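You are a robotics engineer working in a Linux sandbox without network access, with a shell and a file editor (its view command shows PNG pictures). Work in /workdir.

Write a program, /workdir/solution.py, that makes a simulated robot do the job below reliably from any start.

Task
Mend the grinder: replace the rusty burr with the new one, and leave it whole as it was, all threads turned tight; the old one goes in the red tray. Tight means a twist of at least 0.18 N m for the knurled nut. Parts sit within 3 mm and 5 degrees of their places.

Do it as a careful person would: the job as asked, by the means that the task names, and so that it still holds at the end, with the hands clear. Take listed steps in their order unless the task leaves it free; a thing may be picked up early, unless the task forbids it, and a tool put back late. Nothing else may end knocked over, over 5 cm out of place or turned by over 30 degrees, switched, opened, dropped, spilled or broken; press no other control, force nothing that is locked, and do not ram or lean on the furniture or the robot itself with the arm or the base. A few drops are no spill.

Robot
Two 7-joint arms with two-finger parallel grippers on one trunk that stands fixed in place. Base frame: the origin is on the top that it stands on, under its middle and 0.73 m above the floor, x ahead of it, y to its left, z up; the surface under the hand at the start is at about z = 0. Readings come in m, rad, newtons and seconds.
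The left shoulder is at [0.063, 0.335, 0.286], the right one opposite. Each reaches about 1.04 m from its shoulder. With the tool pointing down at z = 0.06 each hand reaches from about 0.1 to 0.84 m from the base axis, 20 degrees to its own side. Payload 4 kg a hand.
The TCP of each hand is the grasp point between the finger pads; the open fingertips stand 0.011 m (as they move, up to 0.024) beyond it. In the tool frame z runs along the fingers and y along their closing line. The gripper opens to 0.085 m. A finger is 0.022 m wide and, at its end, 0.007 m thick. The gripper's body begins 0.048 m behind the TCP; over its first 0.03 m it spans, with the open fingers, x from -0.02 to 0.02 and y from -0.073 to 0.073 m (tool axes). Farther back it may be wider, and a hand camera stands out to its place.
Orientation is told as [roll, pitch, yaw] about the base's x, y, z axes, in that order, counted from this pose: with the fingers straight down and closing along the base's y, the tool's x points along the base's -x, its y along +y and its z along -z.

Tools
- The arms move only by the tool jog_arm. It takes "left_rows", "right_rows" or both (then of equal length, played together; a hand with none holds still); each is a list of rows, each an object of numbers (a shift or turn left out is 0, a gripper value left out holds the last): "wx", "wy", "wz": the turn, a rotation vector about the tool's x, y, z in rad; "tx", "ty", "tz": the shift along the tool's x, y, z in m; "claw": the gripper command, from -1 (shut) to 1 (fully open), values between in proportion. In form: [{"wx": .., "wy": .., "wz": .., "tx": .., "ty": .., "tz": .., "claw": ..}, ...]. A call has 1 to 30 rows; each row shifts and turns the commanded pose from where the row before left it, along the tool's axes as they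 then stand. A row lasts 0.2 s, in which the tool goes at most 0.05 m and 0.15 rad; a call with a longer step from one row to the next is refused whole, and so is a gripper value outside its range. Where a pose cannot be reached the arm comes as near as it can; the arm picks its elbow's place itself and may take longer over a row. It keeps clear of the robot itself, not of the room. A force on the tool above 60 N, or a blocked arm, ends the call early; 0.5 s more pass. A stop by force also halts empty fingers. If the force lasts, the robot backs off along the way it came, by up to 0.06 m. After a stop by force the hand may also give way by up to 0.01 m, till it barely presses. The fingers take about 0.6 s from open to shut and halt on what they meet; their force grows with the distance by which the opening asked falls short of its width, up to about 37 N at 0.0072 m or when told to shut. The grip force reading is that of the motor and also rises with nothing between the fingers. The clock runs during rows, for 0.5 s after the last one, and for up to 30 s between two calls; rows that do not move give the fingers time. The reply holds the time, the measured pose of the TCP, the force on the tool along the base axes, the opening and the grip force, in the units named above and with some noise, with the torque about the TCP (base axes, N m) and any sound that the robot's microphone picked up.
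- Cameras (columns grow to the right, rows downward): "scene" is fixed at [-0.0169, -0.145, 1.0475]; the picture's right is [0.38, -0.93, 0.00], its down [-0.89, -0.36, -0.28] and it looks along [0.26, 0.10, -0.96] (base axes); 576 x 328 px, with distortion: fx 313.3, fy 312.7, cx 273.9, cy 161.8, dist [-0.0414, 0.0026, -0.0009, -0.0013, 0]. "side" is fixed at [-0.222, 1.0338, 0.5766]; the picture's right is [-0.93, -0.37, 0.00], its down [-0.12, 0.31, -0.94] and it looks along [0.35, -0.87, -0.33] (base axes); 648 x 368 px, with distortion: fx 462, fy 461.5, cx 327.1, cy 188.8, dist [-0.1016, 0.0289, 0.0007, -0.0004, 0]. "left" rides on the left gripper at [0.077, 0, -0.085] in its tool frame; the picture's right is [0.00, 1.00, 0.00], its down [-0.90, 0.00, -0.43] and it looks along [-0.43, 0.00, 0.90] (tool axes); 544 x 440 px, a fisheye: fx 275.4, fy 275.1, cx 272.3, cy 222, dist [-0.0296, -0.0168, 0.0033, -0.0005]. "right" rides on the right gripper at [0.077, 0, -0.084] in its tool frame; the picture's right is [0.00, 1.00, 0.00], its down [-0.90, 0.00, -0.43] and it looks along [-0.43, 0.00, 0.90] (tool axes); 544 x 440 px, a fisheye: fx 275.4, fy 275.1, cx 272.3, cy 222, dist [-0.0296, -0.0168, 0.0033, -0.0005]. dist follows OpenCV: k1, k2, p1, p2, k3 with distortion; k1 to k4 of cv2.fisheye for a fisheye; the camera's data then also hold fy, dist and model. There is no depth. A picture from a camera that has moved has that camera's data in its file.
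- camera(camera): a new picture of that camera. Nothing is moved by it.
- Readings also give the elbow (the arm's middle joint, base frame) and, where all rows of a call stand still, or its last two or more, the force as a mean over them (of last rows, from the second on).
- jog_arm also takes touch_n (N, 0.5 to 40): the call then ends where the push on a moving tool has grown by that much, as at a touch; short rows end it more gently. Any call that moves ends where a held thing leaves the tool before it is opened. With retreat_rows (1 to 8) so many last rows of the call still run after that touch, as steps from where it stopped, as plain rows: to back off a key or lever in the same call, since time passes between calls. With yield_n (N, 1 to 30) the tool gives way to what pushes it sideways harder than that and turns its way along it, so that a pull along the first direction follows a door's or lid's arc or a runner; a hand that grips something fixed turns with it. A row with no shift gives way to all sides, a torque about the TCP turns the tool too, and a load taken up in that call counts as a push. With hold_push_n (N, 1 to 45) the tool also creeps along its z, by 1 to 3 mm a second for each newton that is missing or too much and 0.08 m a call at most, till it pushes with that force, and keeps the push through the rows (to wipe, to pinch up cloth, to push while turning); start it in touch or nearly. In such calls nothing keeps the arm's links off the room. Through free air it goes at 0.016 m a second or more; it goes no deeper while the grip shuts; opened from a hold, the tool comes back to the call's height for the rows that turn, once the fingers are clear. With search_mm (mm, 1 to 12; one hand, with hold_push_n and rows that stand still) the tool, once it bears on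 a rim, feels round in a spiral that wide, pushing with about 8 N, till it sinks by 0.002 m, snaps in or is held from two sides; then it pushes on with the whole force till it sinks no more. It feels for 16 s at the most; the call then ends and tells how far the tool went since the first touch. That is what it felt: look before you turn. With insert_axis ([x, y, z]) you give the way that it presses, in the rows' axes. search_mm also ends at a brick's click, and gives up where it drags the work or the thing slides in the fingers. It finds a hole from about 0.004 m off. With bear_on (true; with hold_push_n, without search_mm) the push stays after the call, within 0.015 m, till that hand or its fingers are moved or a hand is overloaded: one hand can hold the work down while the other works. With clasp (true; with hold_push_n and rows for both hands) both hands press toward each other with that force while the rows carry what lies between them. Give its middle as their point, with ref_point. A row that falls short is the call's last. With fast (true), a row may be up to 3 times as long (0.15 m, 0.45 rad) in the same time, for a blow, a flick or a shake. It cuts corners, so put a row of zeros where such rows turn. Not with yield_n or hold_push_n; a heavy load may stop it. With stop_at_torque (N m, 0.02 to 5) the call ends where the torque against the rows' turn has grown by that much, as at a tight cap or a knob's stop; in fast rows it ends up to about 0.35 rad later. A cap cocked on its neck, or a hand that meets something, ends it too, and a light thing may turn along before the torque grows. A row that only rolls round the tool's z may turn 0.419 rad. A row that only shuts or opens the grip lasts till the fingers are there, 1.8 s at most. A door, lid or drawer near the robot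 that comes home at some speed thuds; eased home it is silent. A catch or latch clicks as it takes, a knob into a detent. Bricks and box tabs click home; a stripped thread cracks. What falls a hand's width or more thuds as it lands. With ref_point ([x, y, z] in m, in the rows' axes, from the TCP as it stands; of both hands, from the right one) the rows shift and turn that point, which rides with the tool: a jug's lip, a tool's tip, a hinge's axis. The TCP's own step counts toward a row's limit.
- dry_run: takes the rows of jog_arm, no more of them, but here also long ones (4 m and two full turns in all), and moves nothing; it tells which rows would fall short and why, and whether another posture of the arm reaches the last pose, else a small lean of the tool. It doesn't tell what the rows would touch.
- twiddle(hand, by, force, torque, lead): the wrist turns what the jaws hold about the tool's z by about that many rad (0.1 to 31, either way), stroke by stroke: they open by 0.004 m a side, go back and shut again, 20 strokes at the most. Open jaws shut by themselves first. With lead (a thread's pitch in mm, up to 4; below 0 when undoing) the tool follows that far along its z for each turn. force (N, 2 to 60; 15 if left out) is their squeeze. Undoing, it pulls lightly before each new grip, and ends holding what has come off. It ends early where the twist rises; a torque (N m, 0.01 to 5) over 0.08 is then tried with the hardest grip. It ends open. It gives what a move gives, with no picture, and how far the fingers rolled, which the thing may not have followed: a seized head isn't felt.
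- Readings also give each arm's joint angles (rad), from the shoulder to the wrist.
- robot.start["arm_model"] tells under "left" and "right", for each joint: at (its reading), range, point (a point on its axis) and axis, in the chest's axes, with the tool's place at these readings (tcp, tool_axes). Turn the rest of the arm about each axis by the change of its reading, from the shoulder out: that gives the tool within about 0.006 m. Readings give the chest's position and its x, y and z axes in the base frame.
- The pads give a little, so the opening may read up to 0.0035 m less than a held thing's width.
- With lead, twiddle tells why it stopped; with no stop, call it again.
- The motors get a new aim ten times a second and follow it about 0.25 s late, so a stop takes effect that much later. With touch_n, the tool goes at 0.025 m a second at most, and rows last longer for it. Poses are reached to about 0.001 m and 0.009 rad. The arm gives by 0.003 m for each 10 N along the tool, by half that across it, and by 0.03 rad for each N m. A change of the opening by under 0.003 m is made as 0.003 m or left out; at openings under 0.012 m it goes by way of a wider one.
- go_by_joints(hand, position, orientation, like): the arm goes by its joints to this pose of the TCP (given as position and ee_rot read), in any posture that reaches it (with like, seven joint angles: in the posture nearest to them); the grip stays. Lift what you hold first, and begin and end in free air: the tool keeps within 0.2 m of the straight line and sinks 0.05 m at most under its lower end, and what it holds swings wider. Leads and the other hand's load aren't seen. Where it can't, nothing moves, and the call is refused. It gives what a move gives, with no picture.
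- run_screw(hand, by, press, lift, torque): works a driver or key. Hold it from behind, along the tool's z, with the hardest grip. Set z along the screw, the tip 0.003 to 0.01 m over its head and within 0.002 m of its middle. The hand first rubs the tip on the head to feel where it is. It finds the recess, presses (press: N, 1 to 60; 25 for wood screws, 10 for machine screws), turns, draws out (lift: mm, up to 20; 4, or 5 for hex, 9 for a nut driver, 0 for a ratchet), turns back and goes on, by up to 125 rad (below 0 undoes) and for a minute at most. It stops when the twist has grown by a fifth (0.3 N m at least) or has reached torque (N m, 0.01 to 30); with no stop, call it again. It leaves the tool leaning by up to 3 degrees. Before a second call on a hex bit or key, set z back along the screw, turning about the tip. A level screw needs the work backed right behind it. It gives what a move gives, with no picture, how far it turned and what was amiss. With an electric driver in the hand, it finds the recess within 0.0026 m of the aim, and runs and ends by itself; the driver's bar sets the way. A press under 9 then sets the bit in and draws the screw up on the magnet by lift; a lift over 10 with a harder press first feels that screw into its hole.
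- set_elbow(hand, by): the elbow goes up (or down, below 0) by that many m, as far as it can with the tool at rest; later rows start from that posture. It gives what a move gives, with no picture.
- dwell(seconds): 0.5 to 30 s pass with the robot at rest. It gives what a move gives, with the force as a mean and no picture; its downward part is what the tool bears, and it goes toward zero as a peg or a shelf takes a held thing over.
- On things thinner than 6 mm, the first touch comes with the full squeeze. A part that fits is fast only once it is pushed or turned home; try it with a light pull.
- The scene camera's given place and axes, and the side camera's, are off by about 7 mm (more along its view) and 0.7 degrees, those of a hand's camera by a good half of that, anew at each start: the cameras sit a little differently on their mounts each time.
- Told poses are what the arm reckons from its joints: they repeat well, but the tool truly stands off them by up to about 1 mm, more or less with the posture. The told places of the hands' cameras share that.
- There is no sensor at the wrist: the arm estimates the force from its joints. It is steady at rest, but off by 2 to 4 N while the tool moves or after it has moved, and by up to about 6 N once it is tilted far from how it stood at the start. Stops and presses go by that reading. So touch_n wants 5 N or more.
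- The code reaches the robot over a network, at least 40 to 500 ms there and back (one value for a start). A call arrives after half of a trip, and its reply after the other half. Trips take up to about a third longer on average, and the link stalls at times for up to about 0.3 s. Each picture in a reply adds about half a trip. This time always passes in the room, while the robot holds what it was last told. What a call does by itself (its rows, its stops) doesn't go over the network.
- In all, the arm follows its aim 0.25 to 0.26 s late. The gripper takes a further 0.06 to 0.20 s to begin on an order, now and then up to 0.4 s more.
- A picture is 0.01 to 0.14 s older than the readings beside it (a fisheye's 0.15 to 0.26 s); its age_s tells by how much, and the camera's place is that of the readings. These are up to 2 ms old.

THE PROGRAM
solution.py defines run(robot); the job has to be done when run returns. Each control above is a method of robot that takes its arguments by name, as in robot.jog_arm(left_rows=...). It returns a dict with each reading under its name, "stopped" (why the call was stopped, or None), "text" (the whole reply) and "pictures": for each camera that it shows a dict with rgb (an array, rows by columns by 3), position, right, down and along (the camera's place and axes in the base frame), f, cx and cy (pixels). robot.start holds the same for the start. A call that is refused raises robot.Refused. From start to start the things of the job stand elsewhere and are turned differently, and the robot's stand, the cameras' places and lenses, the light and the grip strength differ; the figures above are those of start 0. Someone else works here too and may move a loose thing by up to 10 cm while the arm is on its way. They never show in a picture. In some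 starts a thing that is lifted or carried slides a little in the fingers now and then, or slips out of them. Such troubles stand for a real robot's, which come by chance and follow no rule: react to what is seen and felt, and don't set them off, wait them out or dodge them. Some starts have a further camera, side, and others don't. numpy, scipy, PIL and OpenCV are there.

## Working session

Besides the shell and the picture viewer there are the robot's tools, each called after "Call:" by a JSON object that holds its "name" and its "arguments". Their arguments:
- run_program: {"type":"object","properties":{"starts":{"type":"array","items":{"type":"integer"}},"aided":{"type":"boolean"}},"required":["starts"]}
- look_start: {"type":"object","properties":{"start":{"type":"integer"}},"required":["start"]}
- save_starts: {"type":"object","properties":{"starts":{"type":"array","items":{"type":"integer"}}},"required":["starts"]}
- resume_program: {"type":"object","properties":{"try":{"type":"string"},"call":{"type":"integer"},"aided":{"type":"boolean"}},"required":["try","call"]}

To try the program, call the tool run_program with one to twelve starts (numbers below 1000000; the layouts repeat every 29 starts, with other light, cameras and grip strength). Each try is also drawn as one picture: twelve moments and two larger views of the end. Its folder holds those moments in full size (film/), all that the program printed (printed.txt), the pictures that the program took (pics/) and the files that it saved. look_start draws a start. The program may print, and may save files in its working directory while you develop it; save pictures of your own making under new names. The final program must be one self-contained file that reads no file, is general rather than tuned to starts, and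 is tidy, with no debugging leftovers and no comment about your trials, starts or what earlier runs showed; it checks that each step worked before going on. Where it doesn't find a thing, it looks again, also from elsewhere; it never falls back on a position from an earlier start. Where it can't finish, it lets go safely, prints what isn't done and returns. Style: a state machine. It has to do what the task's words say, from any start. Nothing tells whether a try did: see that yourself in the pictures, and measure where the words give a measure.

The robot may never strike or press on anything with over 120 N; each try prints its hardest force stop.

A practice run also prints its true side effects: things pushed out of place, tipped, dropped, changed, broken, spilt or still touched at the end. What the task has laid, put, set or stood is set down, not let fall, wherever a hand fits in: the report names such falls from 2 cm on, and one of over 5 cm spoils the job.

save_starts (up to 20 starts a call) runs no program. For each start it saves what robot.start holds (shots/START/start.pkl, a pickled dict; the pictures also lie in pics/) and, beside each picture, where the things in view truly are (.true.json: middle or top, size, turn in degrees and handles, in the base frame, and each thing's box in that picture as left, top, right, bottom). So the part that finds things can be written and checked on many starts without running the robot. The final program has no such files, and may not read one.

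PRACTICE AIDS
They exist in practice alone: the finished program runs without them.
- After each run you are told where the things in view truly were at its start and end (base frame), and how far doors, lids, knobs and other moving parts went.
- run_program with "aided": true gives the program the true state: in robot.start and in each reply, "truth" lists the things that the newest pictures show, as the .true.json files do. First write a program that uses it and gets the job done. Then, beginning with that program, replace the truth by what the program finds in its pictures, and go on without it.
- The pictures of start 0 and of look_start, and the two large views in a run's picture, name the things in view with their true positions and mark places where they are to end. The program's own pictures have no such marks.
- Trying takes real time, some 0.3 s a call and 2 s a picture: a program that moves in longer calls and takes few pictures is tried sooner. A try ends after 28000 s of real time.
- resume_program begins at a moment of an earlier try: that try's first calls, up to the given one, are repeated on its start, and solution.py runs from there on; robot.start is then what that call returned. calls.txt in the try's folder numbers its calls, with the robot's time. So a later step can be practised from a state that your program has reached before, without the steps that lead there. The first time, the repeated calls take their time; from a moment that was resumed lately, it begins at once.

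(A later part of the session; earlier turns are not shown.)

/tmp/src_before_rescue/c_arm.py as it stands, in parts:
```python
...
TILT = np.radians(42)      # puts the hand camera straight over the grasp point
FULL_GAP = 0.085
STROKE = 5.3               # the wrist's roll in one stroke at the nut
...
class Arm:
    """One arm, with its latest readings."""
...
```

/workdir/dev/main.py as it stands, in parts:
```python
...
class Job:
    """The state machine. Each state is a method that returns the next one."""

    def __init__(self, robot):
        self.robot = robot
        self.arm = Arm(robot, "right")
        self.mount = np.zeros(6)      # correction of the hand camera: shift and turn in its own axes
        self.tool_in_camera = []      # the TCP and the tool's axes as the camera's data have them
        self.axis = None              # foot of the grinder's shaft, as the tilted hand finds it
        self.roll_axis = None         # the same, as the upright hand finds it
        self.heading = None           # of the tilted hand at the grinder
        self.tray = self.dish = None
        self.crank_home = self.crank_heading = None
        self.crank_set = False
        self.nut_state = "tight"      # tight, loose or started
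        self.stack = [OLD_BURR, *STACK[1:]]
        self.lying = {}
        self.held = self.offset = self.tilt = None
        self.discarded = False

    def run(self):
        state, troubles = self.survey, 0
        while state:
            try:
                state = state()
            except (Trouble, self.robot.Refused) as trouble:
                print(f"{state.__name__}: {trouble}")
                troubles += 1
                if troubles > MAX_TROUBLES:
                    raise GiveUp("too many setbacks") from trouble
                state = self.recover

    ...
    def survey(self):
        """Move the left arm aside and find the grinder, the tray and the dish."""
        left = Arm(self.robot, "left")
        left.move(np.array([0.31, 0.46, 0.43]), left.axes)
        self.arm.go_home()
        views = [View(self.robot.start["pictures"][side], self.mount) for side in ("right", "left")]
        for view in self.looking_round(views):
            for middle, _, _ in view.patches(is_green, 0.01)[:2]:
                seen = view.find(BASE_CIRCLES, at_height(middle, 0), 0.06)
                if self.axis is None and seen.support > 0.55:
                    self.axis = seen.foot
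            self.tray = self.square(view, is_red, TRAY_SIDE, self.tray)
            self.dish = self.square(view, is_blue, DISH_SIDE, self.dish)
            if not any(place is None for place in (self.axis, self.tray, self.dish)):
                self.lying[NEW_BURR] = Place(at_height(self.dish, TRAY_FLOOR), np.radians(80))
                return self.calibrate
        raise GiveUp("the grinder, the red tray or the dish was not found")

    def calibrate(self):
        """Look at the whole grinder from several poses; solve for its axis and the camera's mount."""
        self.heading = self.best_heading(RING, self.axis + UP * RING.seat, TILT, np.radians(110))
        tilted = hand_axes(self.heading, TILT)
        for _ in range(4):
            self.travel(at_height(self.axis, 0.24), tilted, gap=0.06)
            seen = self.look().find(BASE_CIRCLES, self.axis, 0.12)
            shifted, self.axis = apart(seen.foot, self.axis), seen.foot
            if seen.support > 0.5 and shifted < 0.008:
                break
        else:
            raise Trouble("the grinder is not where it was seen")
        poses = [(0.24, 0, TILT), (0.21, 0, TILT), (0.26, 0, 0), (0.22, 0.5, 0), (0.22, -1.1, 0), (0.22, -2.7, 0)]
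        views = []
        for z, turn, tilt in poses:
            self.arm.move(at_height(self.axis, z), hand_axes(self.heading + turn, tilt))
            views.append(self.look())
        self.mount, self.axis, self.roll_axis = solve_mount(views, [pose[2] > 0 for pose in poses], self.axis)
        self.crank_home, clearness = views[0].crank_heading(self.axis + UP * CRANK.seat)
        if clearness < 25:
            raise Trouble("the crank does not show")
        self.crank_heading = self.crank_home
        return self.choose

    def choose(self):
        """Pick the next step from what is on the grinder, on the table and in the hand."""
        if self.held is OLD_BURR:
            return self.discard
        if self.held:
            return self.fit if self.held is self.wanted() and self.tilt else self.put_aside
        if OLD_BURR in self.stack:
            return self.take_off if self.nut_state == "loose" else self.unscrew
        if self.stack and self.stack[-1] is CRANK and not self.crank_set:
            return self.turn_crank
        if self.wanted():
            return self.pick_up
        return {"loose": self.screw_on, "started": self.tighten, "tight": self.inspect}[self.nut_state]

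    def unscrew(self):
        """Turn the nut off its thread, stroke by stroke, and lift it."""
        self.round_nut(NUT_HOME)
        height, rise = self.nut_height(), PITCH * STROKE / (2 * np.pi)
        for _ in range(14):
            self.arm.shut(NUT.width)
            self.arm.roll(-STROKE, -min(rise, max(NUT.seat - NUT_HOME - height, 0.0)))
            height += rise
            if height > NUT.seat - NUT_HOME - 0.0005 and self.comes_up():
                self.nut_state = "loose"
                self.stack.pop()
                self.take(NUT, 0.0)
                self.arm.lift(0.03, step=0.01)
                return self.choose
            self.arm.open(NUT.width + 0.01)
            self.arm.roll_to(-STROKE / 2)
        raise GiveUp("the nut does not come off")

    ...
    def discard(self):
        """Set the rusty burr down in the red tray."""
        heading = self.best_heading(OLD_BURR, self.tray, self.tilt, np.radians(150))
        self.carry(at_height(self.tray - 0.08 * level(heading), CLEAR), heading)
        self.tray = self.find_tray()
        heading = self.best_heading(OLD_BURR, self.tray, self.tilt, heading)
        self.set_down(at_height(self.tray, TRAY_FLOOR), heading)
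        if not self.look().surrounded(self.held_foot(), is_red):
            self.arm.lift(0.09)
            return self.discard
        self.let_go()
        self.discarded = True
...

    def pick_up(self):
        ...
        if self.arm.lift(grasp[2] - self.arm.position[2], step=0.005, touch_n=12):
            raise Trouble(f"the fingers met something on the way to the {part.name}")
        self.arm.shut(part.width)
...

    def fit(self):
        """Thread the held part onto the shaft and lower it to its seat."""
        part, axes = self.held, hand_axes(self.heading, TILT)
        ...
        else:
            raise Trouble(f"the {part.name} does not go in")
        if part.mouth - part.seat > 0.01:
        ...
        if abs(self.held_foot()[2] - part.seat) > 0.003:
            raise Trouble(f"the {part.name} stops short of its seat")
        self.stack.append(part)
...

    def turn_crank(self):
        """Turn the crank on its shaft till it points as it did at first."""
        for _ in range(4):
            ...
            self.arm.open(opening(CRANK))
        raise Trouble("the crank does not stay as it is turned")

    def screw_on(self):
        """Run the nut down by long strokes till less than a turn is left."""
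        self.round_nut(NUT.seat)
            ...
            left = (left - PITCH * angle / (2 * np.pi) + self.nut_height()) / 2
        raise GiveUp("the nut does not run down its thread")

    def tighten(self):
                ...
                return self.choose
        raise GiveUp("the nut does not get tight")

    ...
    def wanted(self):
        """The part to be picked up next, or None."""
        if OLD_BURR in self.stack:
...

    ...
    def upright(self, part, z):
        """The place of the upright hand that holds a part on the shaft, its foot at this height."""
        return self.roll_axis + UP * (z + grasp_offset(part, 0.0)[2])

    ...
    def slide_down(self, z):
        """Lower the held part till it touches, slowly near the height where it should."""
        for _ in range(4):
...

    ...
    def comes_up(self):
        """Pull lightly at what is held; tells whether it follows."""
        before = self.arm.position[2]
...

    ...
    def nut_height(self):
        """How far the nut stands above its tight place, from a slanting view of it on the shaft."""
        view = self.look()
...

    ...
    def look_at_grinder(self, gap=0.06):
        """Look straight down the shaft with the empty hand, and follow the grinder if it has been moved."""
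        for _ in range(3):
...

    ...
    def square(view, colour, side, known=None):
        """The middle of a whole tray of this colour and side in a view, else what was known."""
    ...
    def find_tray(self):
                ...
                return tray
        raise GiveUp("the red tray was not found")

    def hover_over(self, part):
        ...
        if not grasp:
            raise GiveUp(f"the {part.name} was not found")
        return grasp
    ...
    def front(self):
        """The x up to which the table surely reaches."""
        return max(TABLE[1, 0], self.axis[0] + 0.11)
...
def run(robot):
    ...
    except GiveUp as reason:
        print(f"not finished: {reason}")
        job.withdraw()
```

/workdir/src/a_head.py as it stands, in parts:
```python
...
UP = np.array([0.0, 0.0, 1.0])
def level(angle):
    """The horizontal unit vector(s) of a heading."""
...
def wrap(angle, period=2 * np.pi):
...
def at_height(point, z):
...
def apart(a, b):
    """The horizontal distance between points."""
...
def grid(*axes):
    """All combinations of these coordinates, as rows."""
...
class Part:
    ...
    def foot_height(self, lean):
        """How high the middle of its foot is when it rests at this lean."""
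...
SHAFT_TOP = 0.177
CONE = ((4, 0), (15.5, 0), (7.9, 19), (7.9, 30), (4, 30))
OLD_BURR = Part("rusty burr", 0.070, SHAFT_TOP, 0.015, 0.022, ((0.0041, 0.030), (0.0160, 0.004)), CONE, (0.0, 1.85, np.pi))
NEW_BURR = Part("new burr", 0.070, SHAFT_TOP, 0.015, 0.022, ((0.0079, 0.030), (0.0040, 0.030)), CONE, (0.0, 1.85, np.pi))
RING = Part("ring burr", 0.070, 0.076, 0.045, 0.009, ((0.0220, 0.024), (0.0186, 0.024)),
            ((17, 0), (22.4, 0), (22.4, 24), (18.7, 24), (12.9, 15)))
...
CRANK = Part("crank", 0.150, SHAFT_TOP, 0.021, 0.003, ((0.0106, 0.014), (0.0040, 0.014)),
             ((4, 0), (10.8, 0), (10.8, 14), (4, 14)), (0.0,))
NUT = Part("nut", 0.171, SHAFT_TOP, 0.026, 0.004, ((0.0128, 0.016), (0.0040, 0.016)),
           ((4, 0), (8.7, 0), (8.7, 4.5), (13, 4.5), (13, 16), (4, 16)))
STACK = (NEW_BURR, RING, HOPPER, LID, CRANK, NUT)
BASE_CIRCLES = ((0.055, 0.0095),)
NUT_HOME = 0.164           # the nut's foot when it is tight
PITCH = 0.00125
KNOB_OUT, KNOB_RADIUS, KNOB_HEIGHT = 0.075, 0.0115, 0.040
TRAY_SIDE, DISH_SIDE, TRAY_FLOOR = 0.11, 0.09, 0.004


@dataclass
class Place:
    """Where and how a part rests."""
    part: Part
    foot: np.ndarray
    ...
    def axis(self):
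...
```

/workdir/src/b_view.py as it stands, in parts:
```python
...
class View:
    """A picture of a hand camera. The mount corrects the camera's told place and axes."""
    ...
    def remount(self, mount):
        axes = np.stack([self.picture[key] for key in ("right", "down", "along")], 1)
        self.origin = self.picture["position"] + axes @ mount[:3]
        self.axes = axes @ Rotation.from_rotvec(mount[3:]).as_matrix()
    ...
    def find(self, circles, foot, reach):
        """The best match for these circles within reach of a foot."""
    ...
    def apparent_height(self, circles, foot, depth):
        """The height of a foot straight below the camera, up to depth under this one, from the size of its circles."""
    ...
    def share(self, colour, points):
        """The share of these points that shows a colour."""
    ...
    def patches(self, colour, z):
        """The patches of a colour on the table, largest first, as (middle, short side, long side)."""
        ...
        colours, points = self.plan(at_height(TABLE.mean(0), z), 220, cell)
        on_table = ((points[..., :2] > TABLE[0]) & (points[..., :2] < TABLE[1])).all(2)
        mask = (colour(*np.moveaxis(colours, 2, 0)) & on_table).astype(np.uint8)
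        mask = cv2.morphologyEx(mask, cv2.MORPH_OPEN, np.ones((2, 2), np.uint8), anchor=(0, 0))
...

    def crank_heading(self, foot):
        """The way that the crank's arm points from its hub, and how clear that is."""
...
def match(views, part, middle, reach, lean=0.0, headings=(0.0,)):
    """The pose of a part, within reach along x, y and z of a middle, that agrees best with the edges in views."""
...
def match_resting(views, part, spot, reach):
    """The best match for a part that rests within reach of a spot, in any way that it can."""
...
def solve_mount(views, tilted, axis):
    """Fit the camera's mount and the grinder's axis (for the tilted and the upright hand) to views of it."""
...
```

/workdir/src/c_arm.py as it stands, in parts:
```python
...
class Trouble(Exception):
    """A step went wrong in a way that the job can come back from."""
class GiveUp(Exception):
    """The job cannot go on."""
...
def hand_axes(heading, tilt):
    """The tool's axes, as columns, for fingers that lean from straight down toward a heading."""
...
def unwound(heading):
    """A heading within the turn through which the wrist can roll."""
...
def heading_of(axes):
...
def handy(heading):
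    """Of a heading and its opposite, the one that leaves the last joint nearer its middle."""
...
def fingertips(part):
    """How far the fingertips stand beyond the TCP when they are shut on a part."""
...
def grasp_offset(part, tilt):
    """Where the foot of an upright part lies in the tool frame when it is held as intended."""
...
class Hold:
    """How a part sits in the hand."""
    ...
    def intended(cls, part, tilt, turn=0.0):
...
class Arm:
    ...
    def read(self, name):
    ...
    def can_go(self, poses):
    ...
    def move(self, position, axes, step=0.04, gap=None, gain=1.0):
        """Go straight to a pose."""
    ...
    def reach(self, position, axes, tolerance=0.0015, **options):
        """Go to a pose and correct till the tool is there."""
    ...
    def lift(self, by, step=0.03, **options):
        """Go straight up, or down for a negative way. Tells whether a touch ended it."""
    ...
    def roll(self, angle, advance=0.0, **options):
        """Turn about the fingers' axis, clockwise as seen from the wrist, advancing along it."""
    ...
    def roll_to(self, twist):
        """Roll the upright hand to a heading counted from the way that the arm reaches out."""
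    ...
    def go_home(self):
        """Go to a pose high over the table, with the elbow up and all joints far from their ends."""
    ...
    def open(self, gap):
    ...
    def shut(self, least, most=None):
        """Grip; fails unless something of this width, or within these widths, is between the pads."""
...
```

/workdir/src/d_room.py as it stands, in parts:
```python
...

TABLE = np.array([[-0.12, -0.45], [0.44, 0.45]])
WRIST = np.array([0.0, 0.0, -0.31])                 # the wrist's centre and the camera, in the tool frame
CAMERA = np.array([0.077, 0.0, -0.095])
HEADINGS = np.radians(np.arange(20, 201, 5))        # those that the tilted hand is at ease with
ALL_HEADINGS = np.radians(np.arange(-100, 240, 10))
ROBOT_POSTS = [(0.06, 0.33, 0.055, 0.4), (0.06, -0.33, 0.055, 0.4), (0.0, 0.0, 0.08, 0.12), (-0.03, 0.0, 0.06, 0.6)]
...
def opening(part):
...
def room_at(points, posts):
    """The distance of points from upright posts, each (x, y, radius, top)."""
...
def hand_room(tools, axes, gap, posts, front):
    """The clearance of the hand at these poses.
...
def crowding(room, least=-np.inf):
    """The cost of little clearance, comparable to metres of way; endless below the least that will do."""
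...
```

```bash
cd /workdir; python - <<'E'
s=open('/workdir/src/b_view.py').read()
s=s.replace('''        on_table = ((points[..., :2] > TABLE[0]) & (points[..., :2] < TABLE[1])).all(2)
        mask = (colour(*np.moveaxis(colours, 2, 0)) & on_table).astype(np.uint8)''','''        mask = (colour(*np.moveaxis(colours, 2, 0)) & on_table(points)).astype(np.uint8)''')
s=s.replace('''    def crank_heading(self, foot):''','''    def square(self, colour, side):
        """The middle of a whole tray of this colour and side, or None."""
        for middle, short, long in self.patches(colour, 0.015):
            if short > 0.8 * side and long < 1.25 * side:
                return at_height(middle, 0.0)
        return None

    def crank_heading(self, foot):''')
open('/workdir/src/b_view.py','w').write(s)
s=open('/workdir/src/d_room.py').read()
s=s.replace('TABLE = np.array([[-0.12, -0.45], [0.44, 0.45]])\n','')
open('/workdir/src/d_room.py','w').write(s)
s=open('/workdir/src/a_head.py').read()
s=s.replace('''TRAY_SIDE, DISH_SIDE, TRAY_FLOOR = 0.11, 0.09, 0.004
''','''TRAY_SIDE, DISH_SIDE, TRAY_FLOOR = 0.11, 0.09, 0.004
TABLE = np.array([[-0.12, -0.45], [0.44, 0.45]])


def on_table(points):
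    return ((points[..., :2] > TABLE[0]) & (points[..., :2] < TABLE[1])).all(-1)
''')
open('/workdir/src/a_head.py','w').write(s)
E
cat > src/e_job.py <<'E'

# ---------------------------------------------------------------- the job

CLEAR = SHAFT_TOP + 0.026   # what is carried passes over the grinder with its foot at this height
LOOKOUTS = ((0.32, -0.30, 150), (0.38, -0.05, 170), (0.28, -0.10, 115), (0.24, 0.12, 85))   # x, y, heading in degrees
PECKS = [np.zeros(3)] * 2 + [radius * level(turn) for radius, count in ((0.0009, 6), (0.0018, 9))
                             for turn in np.arange(count) * 2 * np.pi / count]
SHOWS = 0.27                # the least quality of a match that counts as the part
MAX_TROUBLES, MAX_STATES = 20, 300


class Job:
    """The state machine. Each state is a method that returns the next one."""

    def __init__(self, robot):
        self.robot = robot
        self.arm = Arm(robot, "right")
        self.mount = np.zeros(6)      # correction of the hand camera: shift and turn in its own axes
        self.tool_in_camera = []      # the TCP and the tool's axes as the camera's data have them
        self.first_views = []         # from the lookouts, with nothing taken apart yet
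        self.axis = None              # foot of the grinder's shaft, as the tilted hand finds it
        self.roll_axis = None         # the same, as the upright hand finds it
        self.heading = None           # of the tilted hand at the grinder
        self.tray = self.dish = None
        self.crank_home = self.crank_heading = None
        self.crank_set = False
        self.nut_state = "tight"      # tight, loose or started
        self.stack = [OLD_BURR, *STACK[1:]]
        self.lying = {}               # part -> Place
        self.hold = None
        self.missing = None           # a part whose place is not known
        self.discarded = False
        self.planned = None           # the hand pose planned last
        self.failed = []              # planned hand poses that ended in trouble

    def run(self):
        state, troubles = self.survey, 0
        for _ in range(MAX_STATES):
            try:
                self.planned = None
                state = state()
            except (Trouble, self.robot.Refused) as trouble:
                print(f"{state.__name__}: {trouble}")
                troubles += 1
                if self.planned is not None:
                    self.failed.append(self.planned)
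                state = self.recover
            if state is None:
                return
            if troubles > MAX_TROUBLES:
                break
        raise GiveUp("too many setbacks")

    # ---- states

    def survey(self):
        """Move the left arm aside and find the grinder, the tray and the dish."""
        left = Arm(self.robot, "left")
        left.move(np.array([0.31, 0.46, 0.43]), left.axes)
        self.arm.go_home()
        self.first_views = list(self.look_round())
        views = self.first_views + [View(self.robot.start["pictures"][side], self.mount) for side in ("right", "left")]
        self.note_trays(views)
        bases = [view.find(BASE_CIRCLES, at_height(middle, 0), 0.06)
                 for view in views for middle, _, _ in view.patches(is_green, 0.01)[:2]]
        base = max(bases, key=lambda seen: seen.support, default=None)
        if base is None or base.support < 0.5 or self.tray is None or self.dish is None:
            raise Trouble("the grinder, the red tray or the dish was not found")
        self.axis = base.foot
        self.lying[NEW_BURR] = Place(NEW_BURR, at_height(self.dish, TRAY_FLOOR), sure=True)
        return self.calibrate

    def calibrate(self):
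        """Look at the whole grinder from several poses; solve for its axis and the camera's mount."""
        self.heading = self.best_heading(Hold.intended(RING, TILT), self.axis + UP * RING.seat, np.radians(110))
        if self.heading is None:
            raise GiveUp("the grinder is out of reach")
        tilted = hand_axes(self.heading, TILT)
        for _ in range(4):
            self.travel(at_height(self.axis, 0.24), tilted, gap=0.06)
            seen = self.look().find(BASE_CIRCLES, self.axis, 0.12)
            shifted, self.axis = apart(seen.foot, self.axis), seen.foot
            if seen.support > 0.5 and shifted < 0.008:
                break
        else:
            raise Trouble("the grinder is not where it was seen")
        poses = [(0.24, 0, TILT), (0.21, 0, TILT), (0.26, 0, 0), (0.22, 0.5, 0), (0.22, -1.1, 0), (0.22, -2.7, 0)]
        views = []
        for z, turn, tilt in poses:
            self.arm.move(at_height(self.axis, z), hand_axes(self.heading + turn, tilt))
            views.append(self.look())
        self.mount, self.axis, self.roll_axis = solve_mount(views, [pose[2] > 0 for pose in poses], self.axis)
        for view in self.first_views:
            view.remount(self.mount)
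        heading, clearness = views[0].crank_heading(self.axis + UP * CRANK.seat)
        if clearness < 25:
            raise Trouble("the crank does not show")
        self.crank_home = self.crank_heading = heading
        return self.choose

    def choose(self):
        """Pick the next step from what is on the grinder, on the table and in the hand."""
        if self.missing:
            return self.search
        if self.hold and self.hold.part is OLD_BURR:
            return self.discard
        if self.hold:
            return self.fit if self.hold.part is self.wanted() and self.hold.in_view else self.put_aside
        if OLD_BURR in self.stack:
            return self.take_off if self.nut_state == "loose" else self.unscrew
        if self.stack and self.stack[-1] is CRANK and not self.crank_set:
            return self.turn_crank
        if self.wanted():
            return self.pick_up
        return {"loose": self.screw_on, "started": self.tighten, "tight": self.inspect}[self.nut_state]

    def unscrew(self):
        """Turn the nut off its thread, stroke by stroke, and lift it."""
        self.round_nut(NUT_HOME)
        height, rise = self.nut_height(), PITCH * STROKE / (2 * np.pi)
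        for _ in range(14):
            self.arm.shut(NUT.width)
            self.arm.roll(-STROKE, -min(rise, max(NUT.seat - NUT_HOME - height, 0.0)))
            height += rise
            if height > NUT.seat - NUT_HOME - 0.0005 and self.comes_up():
                self.nut_state = "loose"
                self.take(Hold.intended(NUT, 0.0))
                self.arm.lift(0.03, step=0.01)
                return self.choose
            self.arm.open(NUT.width + 0.01)
            self.arm.roll_to(-STROKE / 2)
        raise GiveUp("the nut does not come off")

    def take_off(self):
        """Take the top part off the grinder."""
        part = self.stack[-1]
        if part is not CRANK:
            self.look_at_grinder(opening(part))
        self.lift_off(Place(part, self.axis + UP * part.seat, self.crank_heading))
        return self.choose

    def put_aside(self):
        """Set the held part down on a free spot from which the hand can take it again."""
        self.set_down(*self.free_spot())
        self.let_go()
        return self.choose

    def discard(self):
        """Set the rusty burr down in the red tray."""
        self.carry(at_height(self.tray - 0.08 * level(self.tray_heading()), CLEAR), self.tray_heading())
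        self.find_tray()
        self.set_down(at_height(self.tray, TRAY_FLOOR), self.tray_heading())
        self.let_go()
        self.rise()
        self.find_tray()
        self.discarded = apart(self.lying[OLD_BURR].middle, self.tray) < 0.035
        return self.choose

    def pick_up(self):
        """Take the part that is wanted next from the table, if it stands upright with room for the tilted hand."""
        part = self.wanted()
        hold, place = Hold.intended(part, TILT), self.lying[part]
        if not place.sure:
            place = self.examine(part, place.middle) or self.lose(part)
        for _ in range(4):
            heading = self.grasp_heading(place)
            if heading is None:
                return self.rearrange
            axes = hand_axes(heading, TILT)
            self.travel(place.foot + UP * (0.065 - part.hold) - axes @ hold.offset, axes, gap=opening(part))
            expected, place = place, self.close_look(place) or self.lose(part)
            if apart(place.foot, expected.foot) < 0.008 and abs(wrap(place.heading - expected.heading)) < 0.07:
                break
        self.grasp(place.foot - axes @ hold.offset, axes, part)
        self.arm.shut(part.width)
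        self.take(hold)
        self.gauge()
        self.arm.lift(0.03, step=0.015)
        return self.choose

    def rearrange(self):
        """Take a part that has tumbled or is hard to get at; where there is room, so that it can be tipped upright."""
        place = self.lying[self.wanted()]
        part = place.part
        position, axes, tilt, turn, tipping = self.loose_grasp(place)
        self.grasp(position, axes, part)
        self.arm.shut(0.012, 2 * part.radius)
        offset = self.arm.axes.T @ (place.foot - self.arm.position) * (1, 0, 1)
        self.take(Hold(part, tilt + tipping, offset, turn, place.lean - tipping, sure=False))
        self.arm.lift(0.03, step=0.015)
        return self.choose

    def fit(self):
        """Thread the held part onto the shaft and lower it to its seat."""
        hold, axes = self.hold, hand_axes(self.heading, TILT)
        part = hold.part
        self.carry(self.axis + UP * CLEAR, self.heading)
        self.gauge()
        for peck in PECKS:
            above = self.axis + peck + UP * (part.mouth + 0.004)
            self.arm.reach(above - axes @ hold.offset, axes, 0.0004, step=0.02)
            self.gauge()
            self.arm.lift(max(part.mouth - 0.012, part.seat - 0.004) - self.held_foot()[2], step=0.001, touch_n=5)
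            if self.held_foot()[2] < part.mouth - 0.0025:
                break
            self.arm.lift(0.004)
        else:
            raise Trouble(f"the {part.name} does not go in")
        if self.held_foot()[2] > part.seat + 0.001:
            self.slide_down(part.seat)
        if self.held_foot()[2] > part.seat + 0.0035:
            self.gauge()
        if self.held_foot()[2] > part.seat + 0.0035:
            raise Trouble(f"the {part.name} stops short of its seat")
        self.let_go()
        self.stack.append(self.lying.pop(part).part)
        self.crank_heading = self.heading if part is CRANK else self.crank_heading
        self.check_seated(part)
        return self.choose

    def turn_crank(self):
        """Turn the crank on its shaft till it points as it did at first."""
        for _ in range(5):
            self.crank_heading, _ = self.look_at_grinder().crank_heading(self.axis + UP * CRANK.seat)
            error = wrap(self.crank_home - self.crank_heading)
            if abs(error) < np.radians(1.5):
                self.crank_set = True
                return self.choose
            axes = hand_axes(handy(self.crank_heading + error / 2) - error / 2, 0.0)
            self.travel(self.upright(CRANK, CRANK.seat + 0.04), axes, gap=opening(CRANK))
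            self.arm.reach(self.upright(CRANK, CRANK.seat), axes, 0.0005, step=0.02)
            self.arm.shut(CRANK.width)
            self.arm.roll(-error)
            self.arm.open(opening(CRANK))
        raise Trouble("the crank does not stay as it is turned")

    def screw_on(self):
        """Run the nut down by long strokes till less than a turn is left."""
        self.round_nut(NUT.seat)
        left = self.nut_height()
        for _ in range(12):
            angle = min(STROKE, 2 * np.pi * (left / PITCH - 0.5))
            if angle < 1.0:
                self.nut_state = "started"
                return self.choose
            self.arm.roll_to(angle - STROKE / 2)
            self.arm.reach(self.upright(NUT, NUT_HOME + left), self.arm.plumb)
            self.arm.shut(NUT.width)
            self.arm.lift(-0.001)
            self.arm.roll(angle, PITCH * angle / (2 * np.pi), stop_at_torque=0.45)
            self.arm.open(NUT.width + 0.01)
            left = (left - PITCH * angle / (2 * np.pi) + self.nut_height()) / 2
        raise GiveUp("the nut does not run down its thread")

    def tighten(self):
        """Turn the nut till its twist is well over what counts as tight, twice running."""
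        self.round_nut(NUT_HOME, twist=0.5)
        confirmed = 0
        for _ in range(6):
            self.arm.reply = self.robot.twiddle(hand="right", by=2 * np.pi, force=25, torque=0.3, lead=PITCH * 1000)
            confirmed = confirmed + 1 if self.arm.reply["stopped"] else 0
            if confirmed == 2:
                self.nut_state = "tight"
                return self.choose
        raise GiveUp("the nut does not get tight")

    def inspect(self):
        """Check that the nut and the crank sit as they did at first, and take the hand away."""
        self.round_nut(NUT_HOME, twist=0.5)
        if self.nut_height() > 0.003:
            self.nut_state = "started"
            raise Trouble("the nut is not down on the crank")
        heading, _ = self.look_at_grinder().crank_heading(self.axis + UP * CRANK.seat)
        if abs(wrap(heading - self.crank_home)) > np.radians(5):
            raise GiveUp("the crank has turned away from its first heading")
        self.withdraw()
        print("done")

    def recover(self):
        """Get clear after a setback. What is still held will be set down and taken anew."""
        arm = self.arm
        if self.hold and arm.holding:
            self.hold.sure = False
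            arm.lift(self.travel_height() - arm.position[2], step=0.01)
        else:
            self.missing = self.hold.part if self.hold else self.missing
            arm.open(max(arm.gap, opening(self.missing or NUT)))
            self.hold = None
        arm.lift(0.30 - arm.position[2])
        arm.go_home()
        return self.survey if self.crank_home is None else self.choose

    def search(self):
        """Find the missing part: back on the grinder, or where the table looks other than it did at first."""
        part = self.missing
        last = self.lying.pop(part, None)
        on_shaft = self.match_on_shaft(part)
        if on_shaft.quality < SHOWS:
            for spot in chain(self.changed_spots(), [last.middle] if last else []):
                if self.examine(part, spot):
                    self.missing = None
                    return self.choose
        if on_shaft.quality < 0.8 * SHOWS:
            raise Trouble(f"the {part.name} was not found")
        self.lift_off(on_shaft.place)
        return self.choose

    # ---- steps of the states

    def wanted(self):
        """The part to be picked up next, or None."""
        if OLD_BURR in self.stack:
            return None
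        if not self.discarded:
            return OLD_BURR
        return STACK[len(self.stack)] if len(self.stack) < len(STACK) else None

    def take(self, hold):
        self.hold, self.missing = hold, None
        self.lying.pop(hold.part, None)
        if hold.part in self.stack:
            self.stack.remove(hold.part)
        if hold.part is CRANK:
            self.crank_set = False

    def lose(self, part):
        self.missing = part
        raise Trouble(f"the {part.name} is not where it was")

    def held_foot(self):
        return self.arm.position + self.arm.axes @ self.hold.offset

    def upright(self, part, z):
        """The place of the upright hand that holds a part on the shaft, its foot at this height."""
        return self.roll_axis + UP * (z + grasp_offset(part, 0.0)[2])

    def travel_height(self):
        return CLEAR + max(0.024, np.linalg.norm(self.hold.offset) if self.hold else 0.0)

    def rise(self):
        if self.arm.position[2] < self.travel_height() - 0.004:
            self.arm.lift(self.travel_height() - self.arm.position[2], step=0.04)

    def route(self, position, axes):
        """The poses on the way to a pose: over the grinder's top, and turning the way that the wrist allows."""
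        arm, poses = self.arm, []
        if apart(position, arm.position) > 0.02 or Rotation.from_matrix(arm.axes.T @ axes).magnitude() > 0.1:
            start, end = (at_height(point, max(point[2], self.travel_height())) for point in (arm.position, position))
            if start[2] > arm.position[2] + 0.004:
                poses.append((start, arm.axes))
            if abs(heading_of(axes) - arm.heading) > 2.0:
                poses.append(((start + end) / 2, hand_axes((heading_of(axes) + arm.heading) / 2, 0.0)))
            if end[2] > position[2] + 0.004:
                poses.append((end, axes))
        return [*poses, (position, axes)]

    def travel(self, position, axes, gap=None, **options):
        for pose in self.route(position, axes)[:-1]:
            self.arm.move(*pose)
        self.arm.reach(position, axes, gap=gap, **options)

    def carry(self, foot, heading):
        axes = hand_axes(heading, self.hold.tilt)
        self.travel(foot - axes @ self.hold.offset, axes)

    def grasp(self, position, axes, part, **options):
        """Bring the open fingers down round a part, to a pose."""
        self.travel(position + UP * (max(part.height, 2 * part.radius) - part.hold + 0.006), axes,
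                    gap=opening(part), step=0.02, **options)
        if self.arm.lift(position[2] - self.arm.position[2], step=0.005, touch_n=12):
            self.lying[part].sure = False
            raise Trouble(f"the fingers met something on the way to the {part.name}")

    def lift_off(self, place):
        """Lift a part off the shaft. The crank and the nut are taken from straight above."""
        part = place.part
        if part in (CRANK, NUT):
            heading = handy(place.heading)
            hold = Hold.intended(part, 0.0, wrap(place.heading - heading) if part is CRANK else 0.0)
            foot = place.foot + self.roll_axis - self.axis
        else:
            heading, hold, foot = self.heading, Hold.intended(part, TILT), place.foot
        axes = hand_axes(heading, hold.tilt)
        self.travel(foot + UP * 0.04 - axes @ hold.offset, axes, gap=opening(part))
        self.arm.reach(foot - axes @ hold.offset, axes, 0.0005, step=0.02)
        self.arm.shut(part.width)
        self.take(hold)
        self.gauge()
        self.arm.lift(0.02, step=0.005)
        self.arm.lift(self.travel_height() - self.arm.position[2], step=0.02)

    def set_down(self, spot, heading):
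        """Lower the held part till it rests, its foot over a spot."""
        hold = self.hold
        z = spot[2] + hold.part.foot_height(hold.lean)
        self.carry(at_height(spot, z + 0.03), heading)
        self.gauge()
        self.slide_down(z)
        if self.held_foot()[2] > z + 0.012:
            self.gauge()
        if not -0.005 < self.held_foot()[2] - z < (0.012 if hold.sure else 0.025):
            raise Trouble(f"the {hold.part.name} does not come to rest where it should")

    def slide_down(self, z):
        """Lower the held part till it touches, slowly near the height where it should."""
        for _ in range(4):
            way = self.held_foot()[2] - z
            if way > 0.007 and self.arm.lift(0.005 - way, step=0.004, touch_n=7):
                continue
            if not self.arm.lift(z - 0.008 - self.held_foot()[2], step=0.0012, touch_n=5):
                return
            if self.held_foot()[2] < z + 0.0025:
                return

    def let_go(self):
        """Open the fingers and note how the part then rests."""
        hold, foot = self.hold, self.held_foot()
        part, lean = hold.part, settled(hold)
        self.lying[part] = Place(part, at_height(foot, self.floor_at(foot) + part.foot_height(lean)),
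                                 self.arm.heading + hold.turn, lean, hold.sure)
        self.hold = None
        self.arm.open(opening(part))
        self.arm.lift(0.02, step=0.01)

    def comes_up(self):
        """Pull lightly at what is held; tells whether it follows."""
        before = self.arm.position[2]
        if not self.arm.lift(0.007, step=0.0007, touch_n=6):
            return True
        self.arm.lift(before - self.arm.position[2])
        return False

    def round_nut(self, z, twist=-STROKE / 2):
        """Set the open, upright fingers round the nut, by default with the wrist rolled to its clockwise end."""
        if not self.arm.upright or apart(self.axis, self.arm.position) > 0.005:
            self.travel(self.upright(NUT, CLEAR), hand_axes(handy(self.heading), 0.0))
        self.arm.open(NUT.width + 0.01)
        self.arm.roll_to(twist)
        self.arm.reach(self.upright(NUT, z), self.arm.plumb, 0.0005, step=0.015)

    def withdraw(self):
        """Set down what is held and take the hand well clear."""
        if self.hold:
            self.put_aside()
        self.arm.open(max(self.arm.gap, 0.05))
        self.arm.lift(0.32 - self.arm.position[2])

    # ---- looking

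    def look(self):
        picture = self.robot.camera(camera="right")["pictures"]["right"]
        camera = np.stack([picture[key] for key in ("right", "down", "along")])
        self.tool_in_camera.append(camera @ np.column_stack([self.arm.axes, self.arm.position - picture["position"]]))
        return View(picture, self.mount)

    def gauge(self):
        """Measure where the held part sits in the hand, and how far it has slid since it was taken."""
        hold = self.hold
        if not hold.in_view:
            return
        view, part = self.look(), hold.part
        picture = view.picture
        tool = np.stack([picture[key] for key in ("right", "down", "along")], 1) @ np.median(self.tool_in_camera, 0)
        axes, position = tool[:, :3], tool[:, 3] + picture["position"]
        foot = position + axes @ grasp_offset(part, TILT)
        error = view.apparent_height(part.circles, foot, part.height - part.hold) - foot[2]
        hold.bias = error if hold.bias is None else hold.bias
        if 0.002 < hold.bias - error < part.height - part.hold:
            foot = foot + UP * (error - hold.bias)
        seen = view.find(part.circles, foot, 0.005)
        if seen.support > 0.5:
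            hold.offset = axes.T @ (seen.foot - position)

    def nut_height(self):
        """How far the nut stands above its tight place, from a slanting view of it on the shaft."""
        view = self.look()
        fits = [view.fit(NUT.circles, self.roll_axis + UP * z, free=UP[None])
                for z in np.arange(NUT_HOME - 0.001, NUT.seat + 0.002, 0.001)]
        return max(fits, key=lambda seen: seen.support).foot[2] - NUT_HOME

    def look_at_grinder(self, gap=0.06):
        """Look straight down the shaft with the empty hand, and follow the grinder if it has been moved."""
        for _ in range(3):
            self.travel(at_height(self.axis, 0.225), hand_axes(self.heading, TILT), gap=max(gap, 0.06))
            view = self.look()
            seen = view.find(BASE_CIRCLES, self.axis, 0.12)
            shift = seen.foot - self.axis
            if seen.support > 0.5 and np.linalg.norm(shift) < 0.002:
                self.axis = self.axis + 0.3 * shift
                return view
            if seen.support > 0.5:
                self.axis, self.roll_axis = self.axis + shift, self.roll_axis + shift
        raise Trouble("the grinder is not where it was seen")

    def match_on_shaft(self, part):
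        """The best match for a part on or a little over its seat, seen from above and at a slant."""
        views = [self.look_at_grinder(opening(part))]
        self.travel(at_height(self.axis + 0.04 * level(self.heading), 0.225), hand_axes(self.heading, 0.0))
        views.append(self.look())
        seen = match(views, part, self.axis + UP * (part.seat + part.height / 2 + 0.006), (0.006, 0.006, 0.008))
        if part is CRANK:
            seen.place.heading, _ = views[0].crank_heading(seen.place.foot)
        return seen

    def check_seated(self, part):
        seen = self.match_on_shaft(part)
        print("SEATED", part.name, round(seen.quality, 2), np.round(1000 * (seen.place.foot - self.axis - UP * part.seat), 1))

    def look_round(self):
        """Yield a view from each lookout."""
        for x, y, degrees in LOOKOUTS:
            self.travel(np.array([x, y, 0.30]), hand_axes(np.radians(degrees), TILT), gap=None if self.hold else FULL_GAP)
            yield self.look()

    def note_trays(self, views):
        def middle(colour, side, known):
            middles = [seen for seen in (view.square(colour, side) for view in views) if seen is not None]
            return np.median(middles, 0) if middles else known

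        self.tray, self.dish = middle(is_red, TRAY_SIDE, self.tray), middle(is_blue, DISH_SIDE, self.dish)

    def find_tray(self):
        """See where the red tray stands now: from here, or else from the lookouts."""
        for view in chain([self.look()], self.look_round()):
            tray = view.square(is_red, TRAY_SIDE)
            if tray is not None:
                self.tray = tray
                return
        raise Trouble("the red tray was not found")

    def changed_spots(self):
        """The spots of the table that have changed most since the start, apart from those that are accounted for."""
        self.arm.go_home()
        views = list(self.look_round())
        self.note_trays(views)
        changes, points = zip(*(view.changes(first) for view, first in zip(views, self.first_views)))
        change, points = np.sort(changes, 0)[-2:].prod(0), points[0]
        known = [(*self.axis[:2], 0.045, 1.0), *(post for place in self.lying.values() for post in place.posts())]
        free = on_table(points) & (room_at(points, known) > 0.004)
        peaks = free & (change == cv2.dilate(change, np.ones((21, 21))))
        return points[peaks][np.argsort(-change[peaks])[:6]]

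    def views_of(self, spot, wish):
        """Views of a spot on the table from above and at a slant, as far as the hand has room."""
        views, heights = [], np.array([0.10, 0.14, 0.19, 0.25])[:, None, None]
        for tilts in (np.array([TILT, 0.4]), np.array([SCOOP / 2, 0.0])):
            axes = np.broadcast_to(hand_axes(ALL_HEADINGS[:, None], tilts), (len(heights), len(ALL_HEADINGS), 2, 3, 3))
            tools = at_height(spot, 0.0) + heights[..., None] * UP + np.zeros(axes.shape[:-1])
            room = hand_room(tools, axes, FULL_GAP, self.posts(), self.front())
            costs = crowding(room, 0.008) + 3 * heights + (0.0, 0.1) + 0.05 * abs(ALL_HEADINGS - wish)[:, None]
            best = self.best_pose(tools, axes, costs)
            if best is not None:
                self.travel(tools[best], axes[best], gap=FULL_GAP)
                views.append(self.look())
        return views

    def examine(self, part, spot):
        """Look closely at what rests near a spot. If it is this part, note and tell its place."""
        for _ in range(3):
            known = self.lying.get(part)
            views = self.views_of(spot, handy(known.heading) if known and known.on_side else self.heading)
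            if not views:
                return None
            floor = at_height(spot, self.floor_at(spot))
            seen = match_resting(views, part, floor, 0.08 if part is CRANK else 0.03)
            if seen.quality < SHOWS or not self.is_it(seen, views):
                return None
            self.lying[part], shifted, spot = seen.place, apart(seen.place.middle, spot), seen.place.middle
            if shifted < 0.02 and self.floor_at(spot) == floor[2]:
                break
        return seen.place

    def is_it(self, seen, views):
        """Whether a match is the part that it is meant to be, and no other loose one."""
        place, part = seen.place, seen.place.part
        if part is CRANK:
            place.heading, clearness = views[0].crank_heading(place.foot)
            return clearness > 20
        floor = at_height(place.middle, self.floor_at(place.middle))
        for other in self.lying:
            if other.profile != part.profile and match_resting(views, other, floor, other.radius).evidence > seen.evidence:
                return False
        if part.profile == CONE:
            body = place.foot + 0.01 * place.axis + 0.006 * grid(*[(-1, 0, 1)] * 3)
            return (np.mean([view.share(is_brown, body) for view in views]) > 0.4) == (part is OLD_BURR)
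        return True

    def close_look(self, place):
        """Check from just above that a part stands near its place. If so, note and tell exactly where."""
        view, part = self.look(), place.part
        seen = match([view], part, place.middle, (0.024, 0.024, 0.0))
        if seen.quality < SHOWS:
            return None
        foot = view.fit(part.circles, seen.place.foot).foot
        heading = view.crank_heading(foot)[0] if part is CRANK else place.heading
        self.lying[part] = Place(part, foot, heading, sure=place.sure)
        return self.lying[part]

    # ---- planning

    def floor_at(self, point):
        return TRAY_FLOOR if apart(point, self.dish) < 0.04 or apart(point, self.tray) < 0.05 else 0.0

    def front(self):
        """The x up to which the table surely reaches."""
        return max(TABLE[1, 0], self.axis[0] + 0.11)

    def posts(self, foot=None, part=None):
        """What stands in the way, as upright posts; without a part at a foot and what it stands on or in."""
        posts = list(ROBOT_POSTS)
        if foot is None or foot[2] < 0.05:
            posts += [(*self.axis[:2], *shape) for shape in ((0.057, 0.012), (0.048, 0.06), (0.03, 0.14), (0.014, 0.19))]
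            if CRANK in self.stack:
                posts += Place(CRANK, self.axis + UP * CRANK.seat, self.crank_heading).posts()
        for middle, radius, top in ((self.tray, 0.075, 0.022), (self.dish, 0.06, 0.012)):
            if foot is None or apart(foot, middle) > 0.8 * radius:
                posts.append((*middle[:2], radius, top))
        for other, place in self.lying.items():
            posts += place.posts()[1 if other is part else 0:]
        return posts

    def best_pose(self, tools, axes, costs):
        """The index of the cheapest hand pose that the arm can go to, or None. Those like a failed one cost more."""
        axes = np.broadcast_to(axes, (*tools.shape, 3))
        marks = np.concatenate([tools + axes @ WRIST, tools + axes @ CAMERA], -1)

        def like(mark):
            return np.linalg.norm(marks - mark, axis=-1) < 0.04

        costs = costs + sum(0.5 * like(mark) for mark in self.failed)
        for _ in range(40):
            best = np.unravel_index(costs.argmin(), costs.shape)
            if costs[best] == np.inf:
                break
            if self.arm.can_go(self.route(tools[best], axes[best])):
                self.planned = marks[best]
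                return best
            costs[like(marks[best])] = np.inf
        return None

    def best_heading(self, hold, foot, wish, headings=HEADINGS, least=-np.inf):
        """The heading at which the hand has most room to hold a part at a foot, or None."""
        axes = hand_axes(headings, hold.tilt)
        tools = foot - axes @ hold.offset
        room = hand_room(tools, axes, opening(hold.part), self.posts(foot, hold.part), self.front())
        best = self.best_pose(tools, axes, crowding(room, least) + 0.05 * abs(headings - wish))
        return None if best is None else headings[best]

    def tray_heading(self):
        heading = self.best_heading(self.hold, at_height(self.tray, TRAY_FLOOR), np.radians(150))
        if heading is None:
            raise Trouble("the red tray is out of reach")
        return heading

    def grasp_heading(self, place):
        """The heading at which the tilted hand can take a part as intended, or None."""
        heading = unwound(place.heading)
        headings = np.array([heading]) if place.part is CRANK else HEADINGS
        if place.lean or not HEADINGS[0] - 0.2 < headings[0] < HEADINGS[-1] + 0.2:
            return None
        return self.best_heading(Hold.intended(place.part, TILT), place.foot, self.heading, headings, 0.004)

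    def loose_grasp(self, place):
        """Some grasp of a part: the hand's position, axes and tilt, the part's turn from it and how far to tip it."""
        part, tilts = place.part, np.array([SCOOP, -0.09, 0.35, TILT])
        directed = place.on_side or part is CRANK
        turns = np.array([[0.0], [np.pi]]) if directed else np.zeros((len(ALL_HEADINGS), 1))
        headings = unwound(place.heading - turns) if directed else ALL_HEADINGS[:, None]
        axes = hand_axes(headings, tilts)
        point = place.foot + place.axis * (part.hold + 0.01 * np.sin(place.lean))
        lowest = max(self.floor_at(point) + 0.002, point[2] - 0.0115 * place.lean)
        heights = lowest + FINGER * abs(np.sin(tilts))
        tools = at_height(point, 0.0) + heights[:, None] * UP - fingertips(part) * axes[..., 2]
        tippings = (TIPPED - tilts) * ((tilts < 0) & (turns == 0) & (place.lean > 0) & (part is not OLD_BURR))
        room = hand_room(tools, axes, opening(part), self.posts(place.foot, part), self.front())
        high_grip = place.on_side * np.maximum(heights + 0.004 - point[2], 0)
        best = self.best_pose(tools, axes, crowding(room, -0.012) + 100 * high_grip - 0.3 * tippings
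                              + 0.03 * abs(headings - self.heading) + 0.02 * abs(tilts))
        if best is None:
            raise Trouble(f"the hand cannot get at the {part.name}")
        return tools[best], axes[best], tilts[best[1]], turns[best[0], 0], tippings[best]

    def free_spot(self):
        """A spot near the grinder, and the hand's heading there, with room to set the held part down and take it again."""
        hold, part, posts = self.hold, self.hold.part, self.posts()
        spots = grid(np.arange(0.15, self.front() - 0.075, 0.02), np.arange(-0.32, 0.32, 0.02), [0.0])[:, None]
        headings = ALL_HEADINGS if hold.turn else HEADINGS[::2]
        later, later_tilt = unwound(headings + hold.turn), SCOOP if settled(hold) else TILT
        axes, later_axes = hand_axes(headings, hold.tilt), hand_axes(later, later_tilt)
        tools = spots + UP * part.foot_height(hold.lean) - axes @ hold.offset
        room = np.minimum(hand_room(tools, axes, opening(part), posts, self.front()),
                          hand_room(spots - later_axes @ grasp_offset(part, later_tilt), later_axes,
                                    opening(part), posts, self.front()))
        spare = room_at(spots, posts) - part.radius - (0.03 if hold.lean else 0.0)
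        if part is CRANK:
            spare = np.minimum(spare, room_at(spots + KNOB_OUT * level(later), posts) - KNOB_RADIUS)
        awkward = abs(later - later.clip(HEADINGS[0], HEADINGS[-1]))
        best = self.best_pose(tools, axes, apart(spots, self.axis) + 0.08 * abs(later - self.heading) + 2 * awkward
                              + crowding(room, 0.0) + crowding(spare - 0.02))
        if best is None:
            raise Trouble(f"there is no free spot for the {part.name}")
        return spots[best[0], 0], headings[best[1]]


def settled(hold):
    """The lean at which a held part comes to rest when it is let go on the table."""
    return min(hold.part.leans, key=lambda lean: abs(lean - hold.lean))


def run(robot):
    job = Job(robot)
    try:
        job.run()
    except GiveUp as reason:
        print(f"not finished: {reason}")
        try:
            job.withdraw()
        except (Trouble, robot.Refused) as trouble:
            print(f"the hand is not clear: {trouble}")
E
```

```text
(no output)
```

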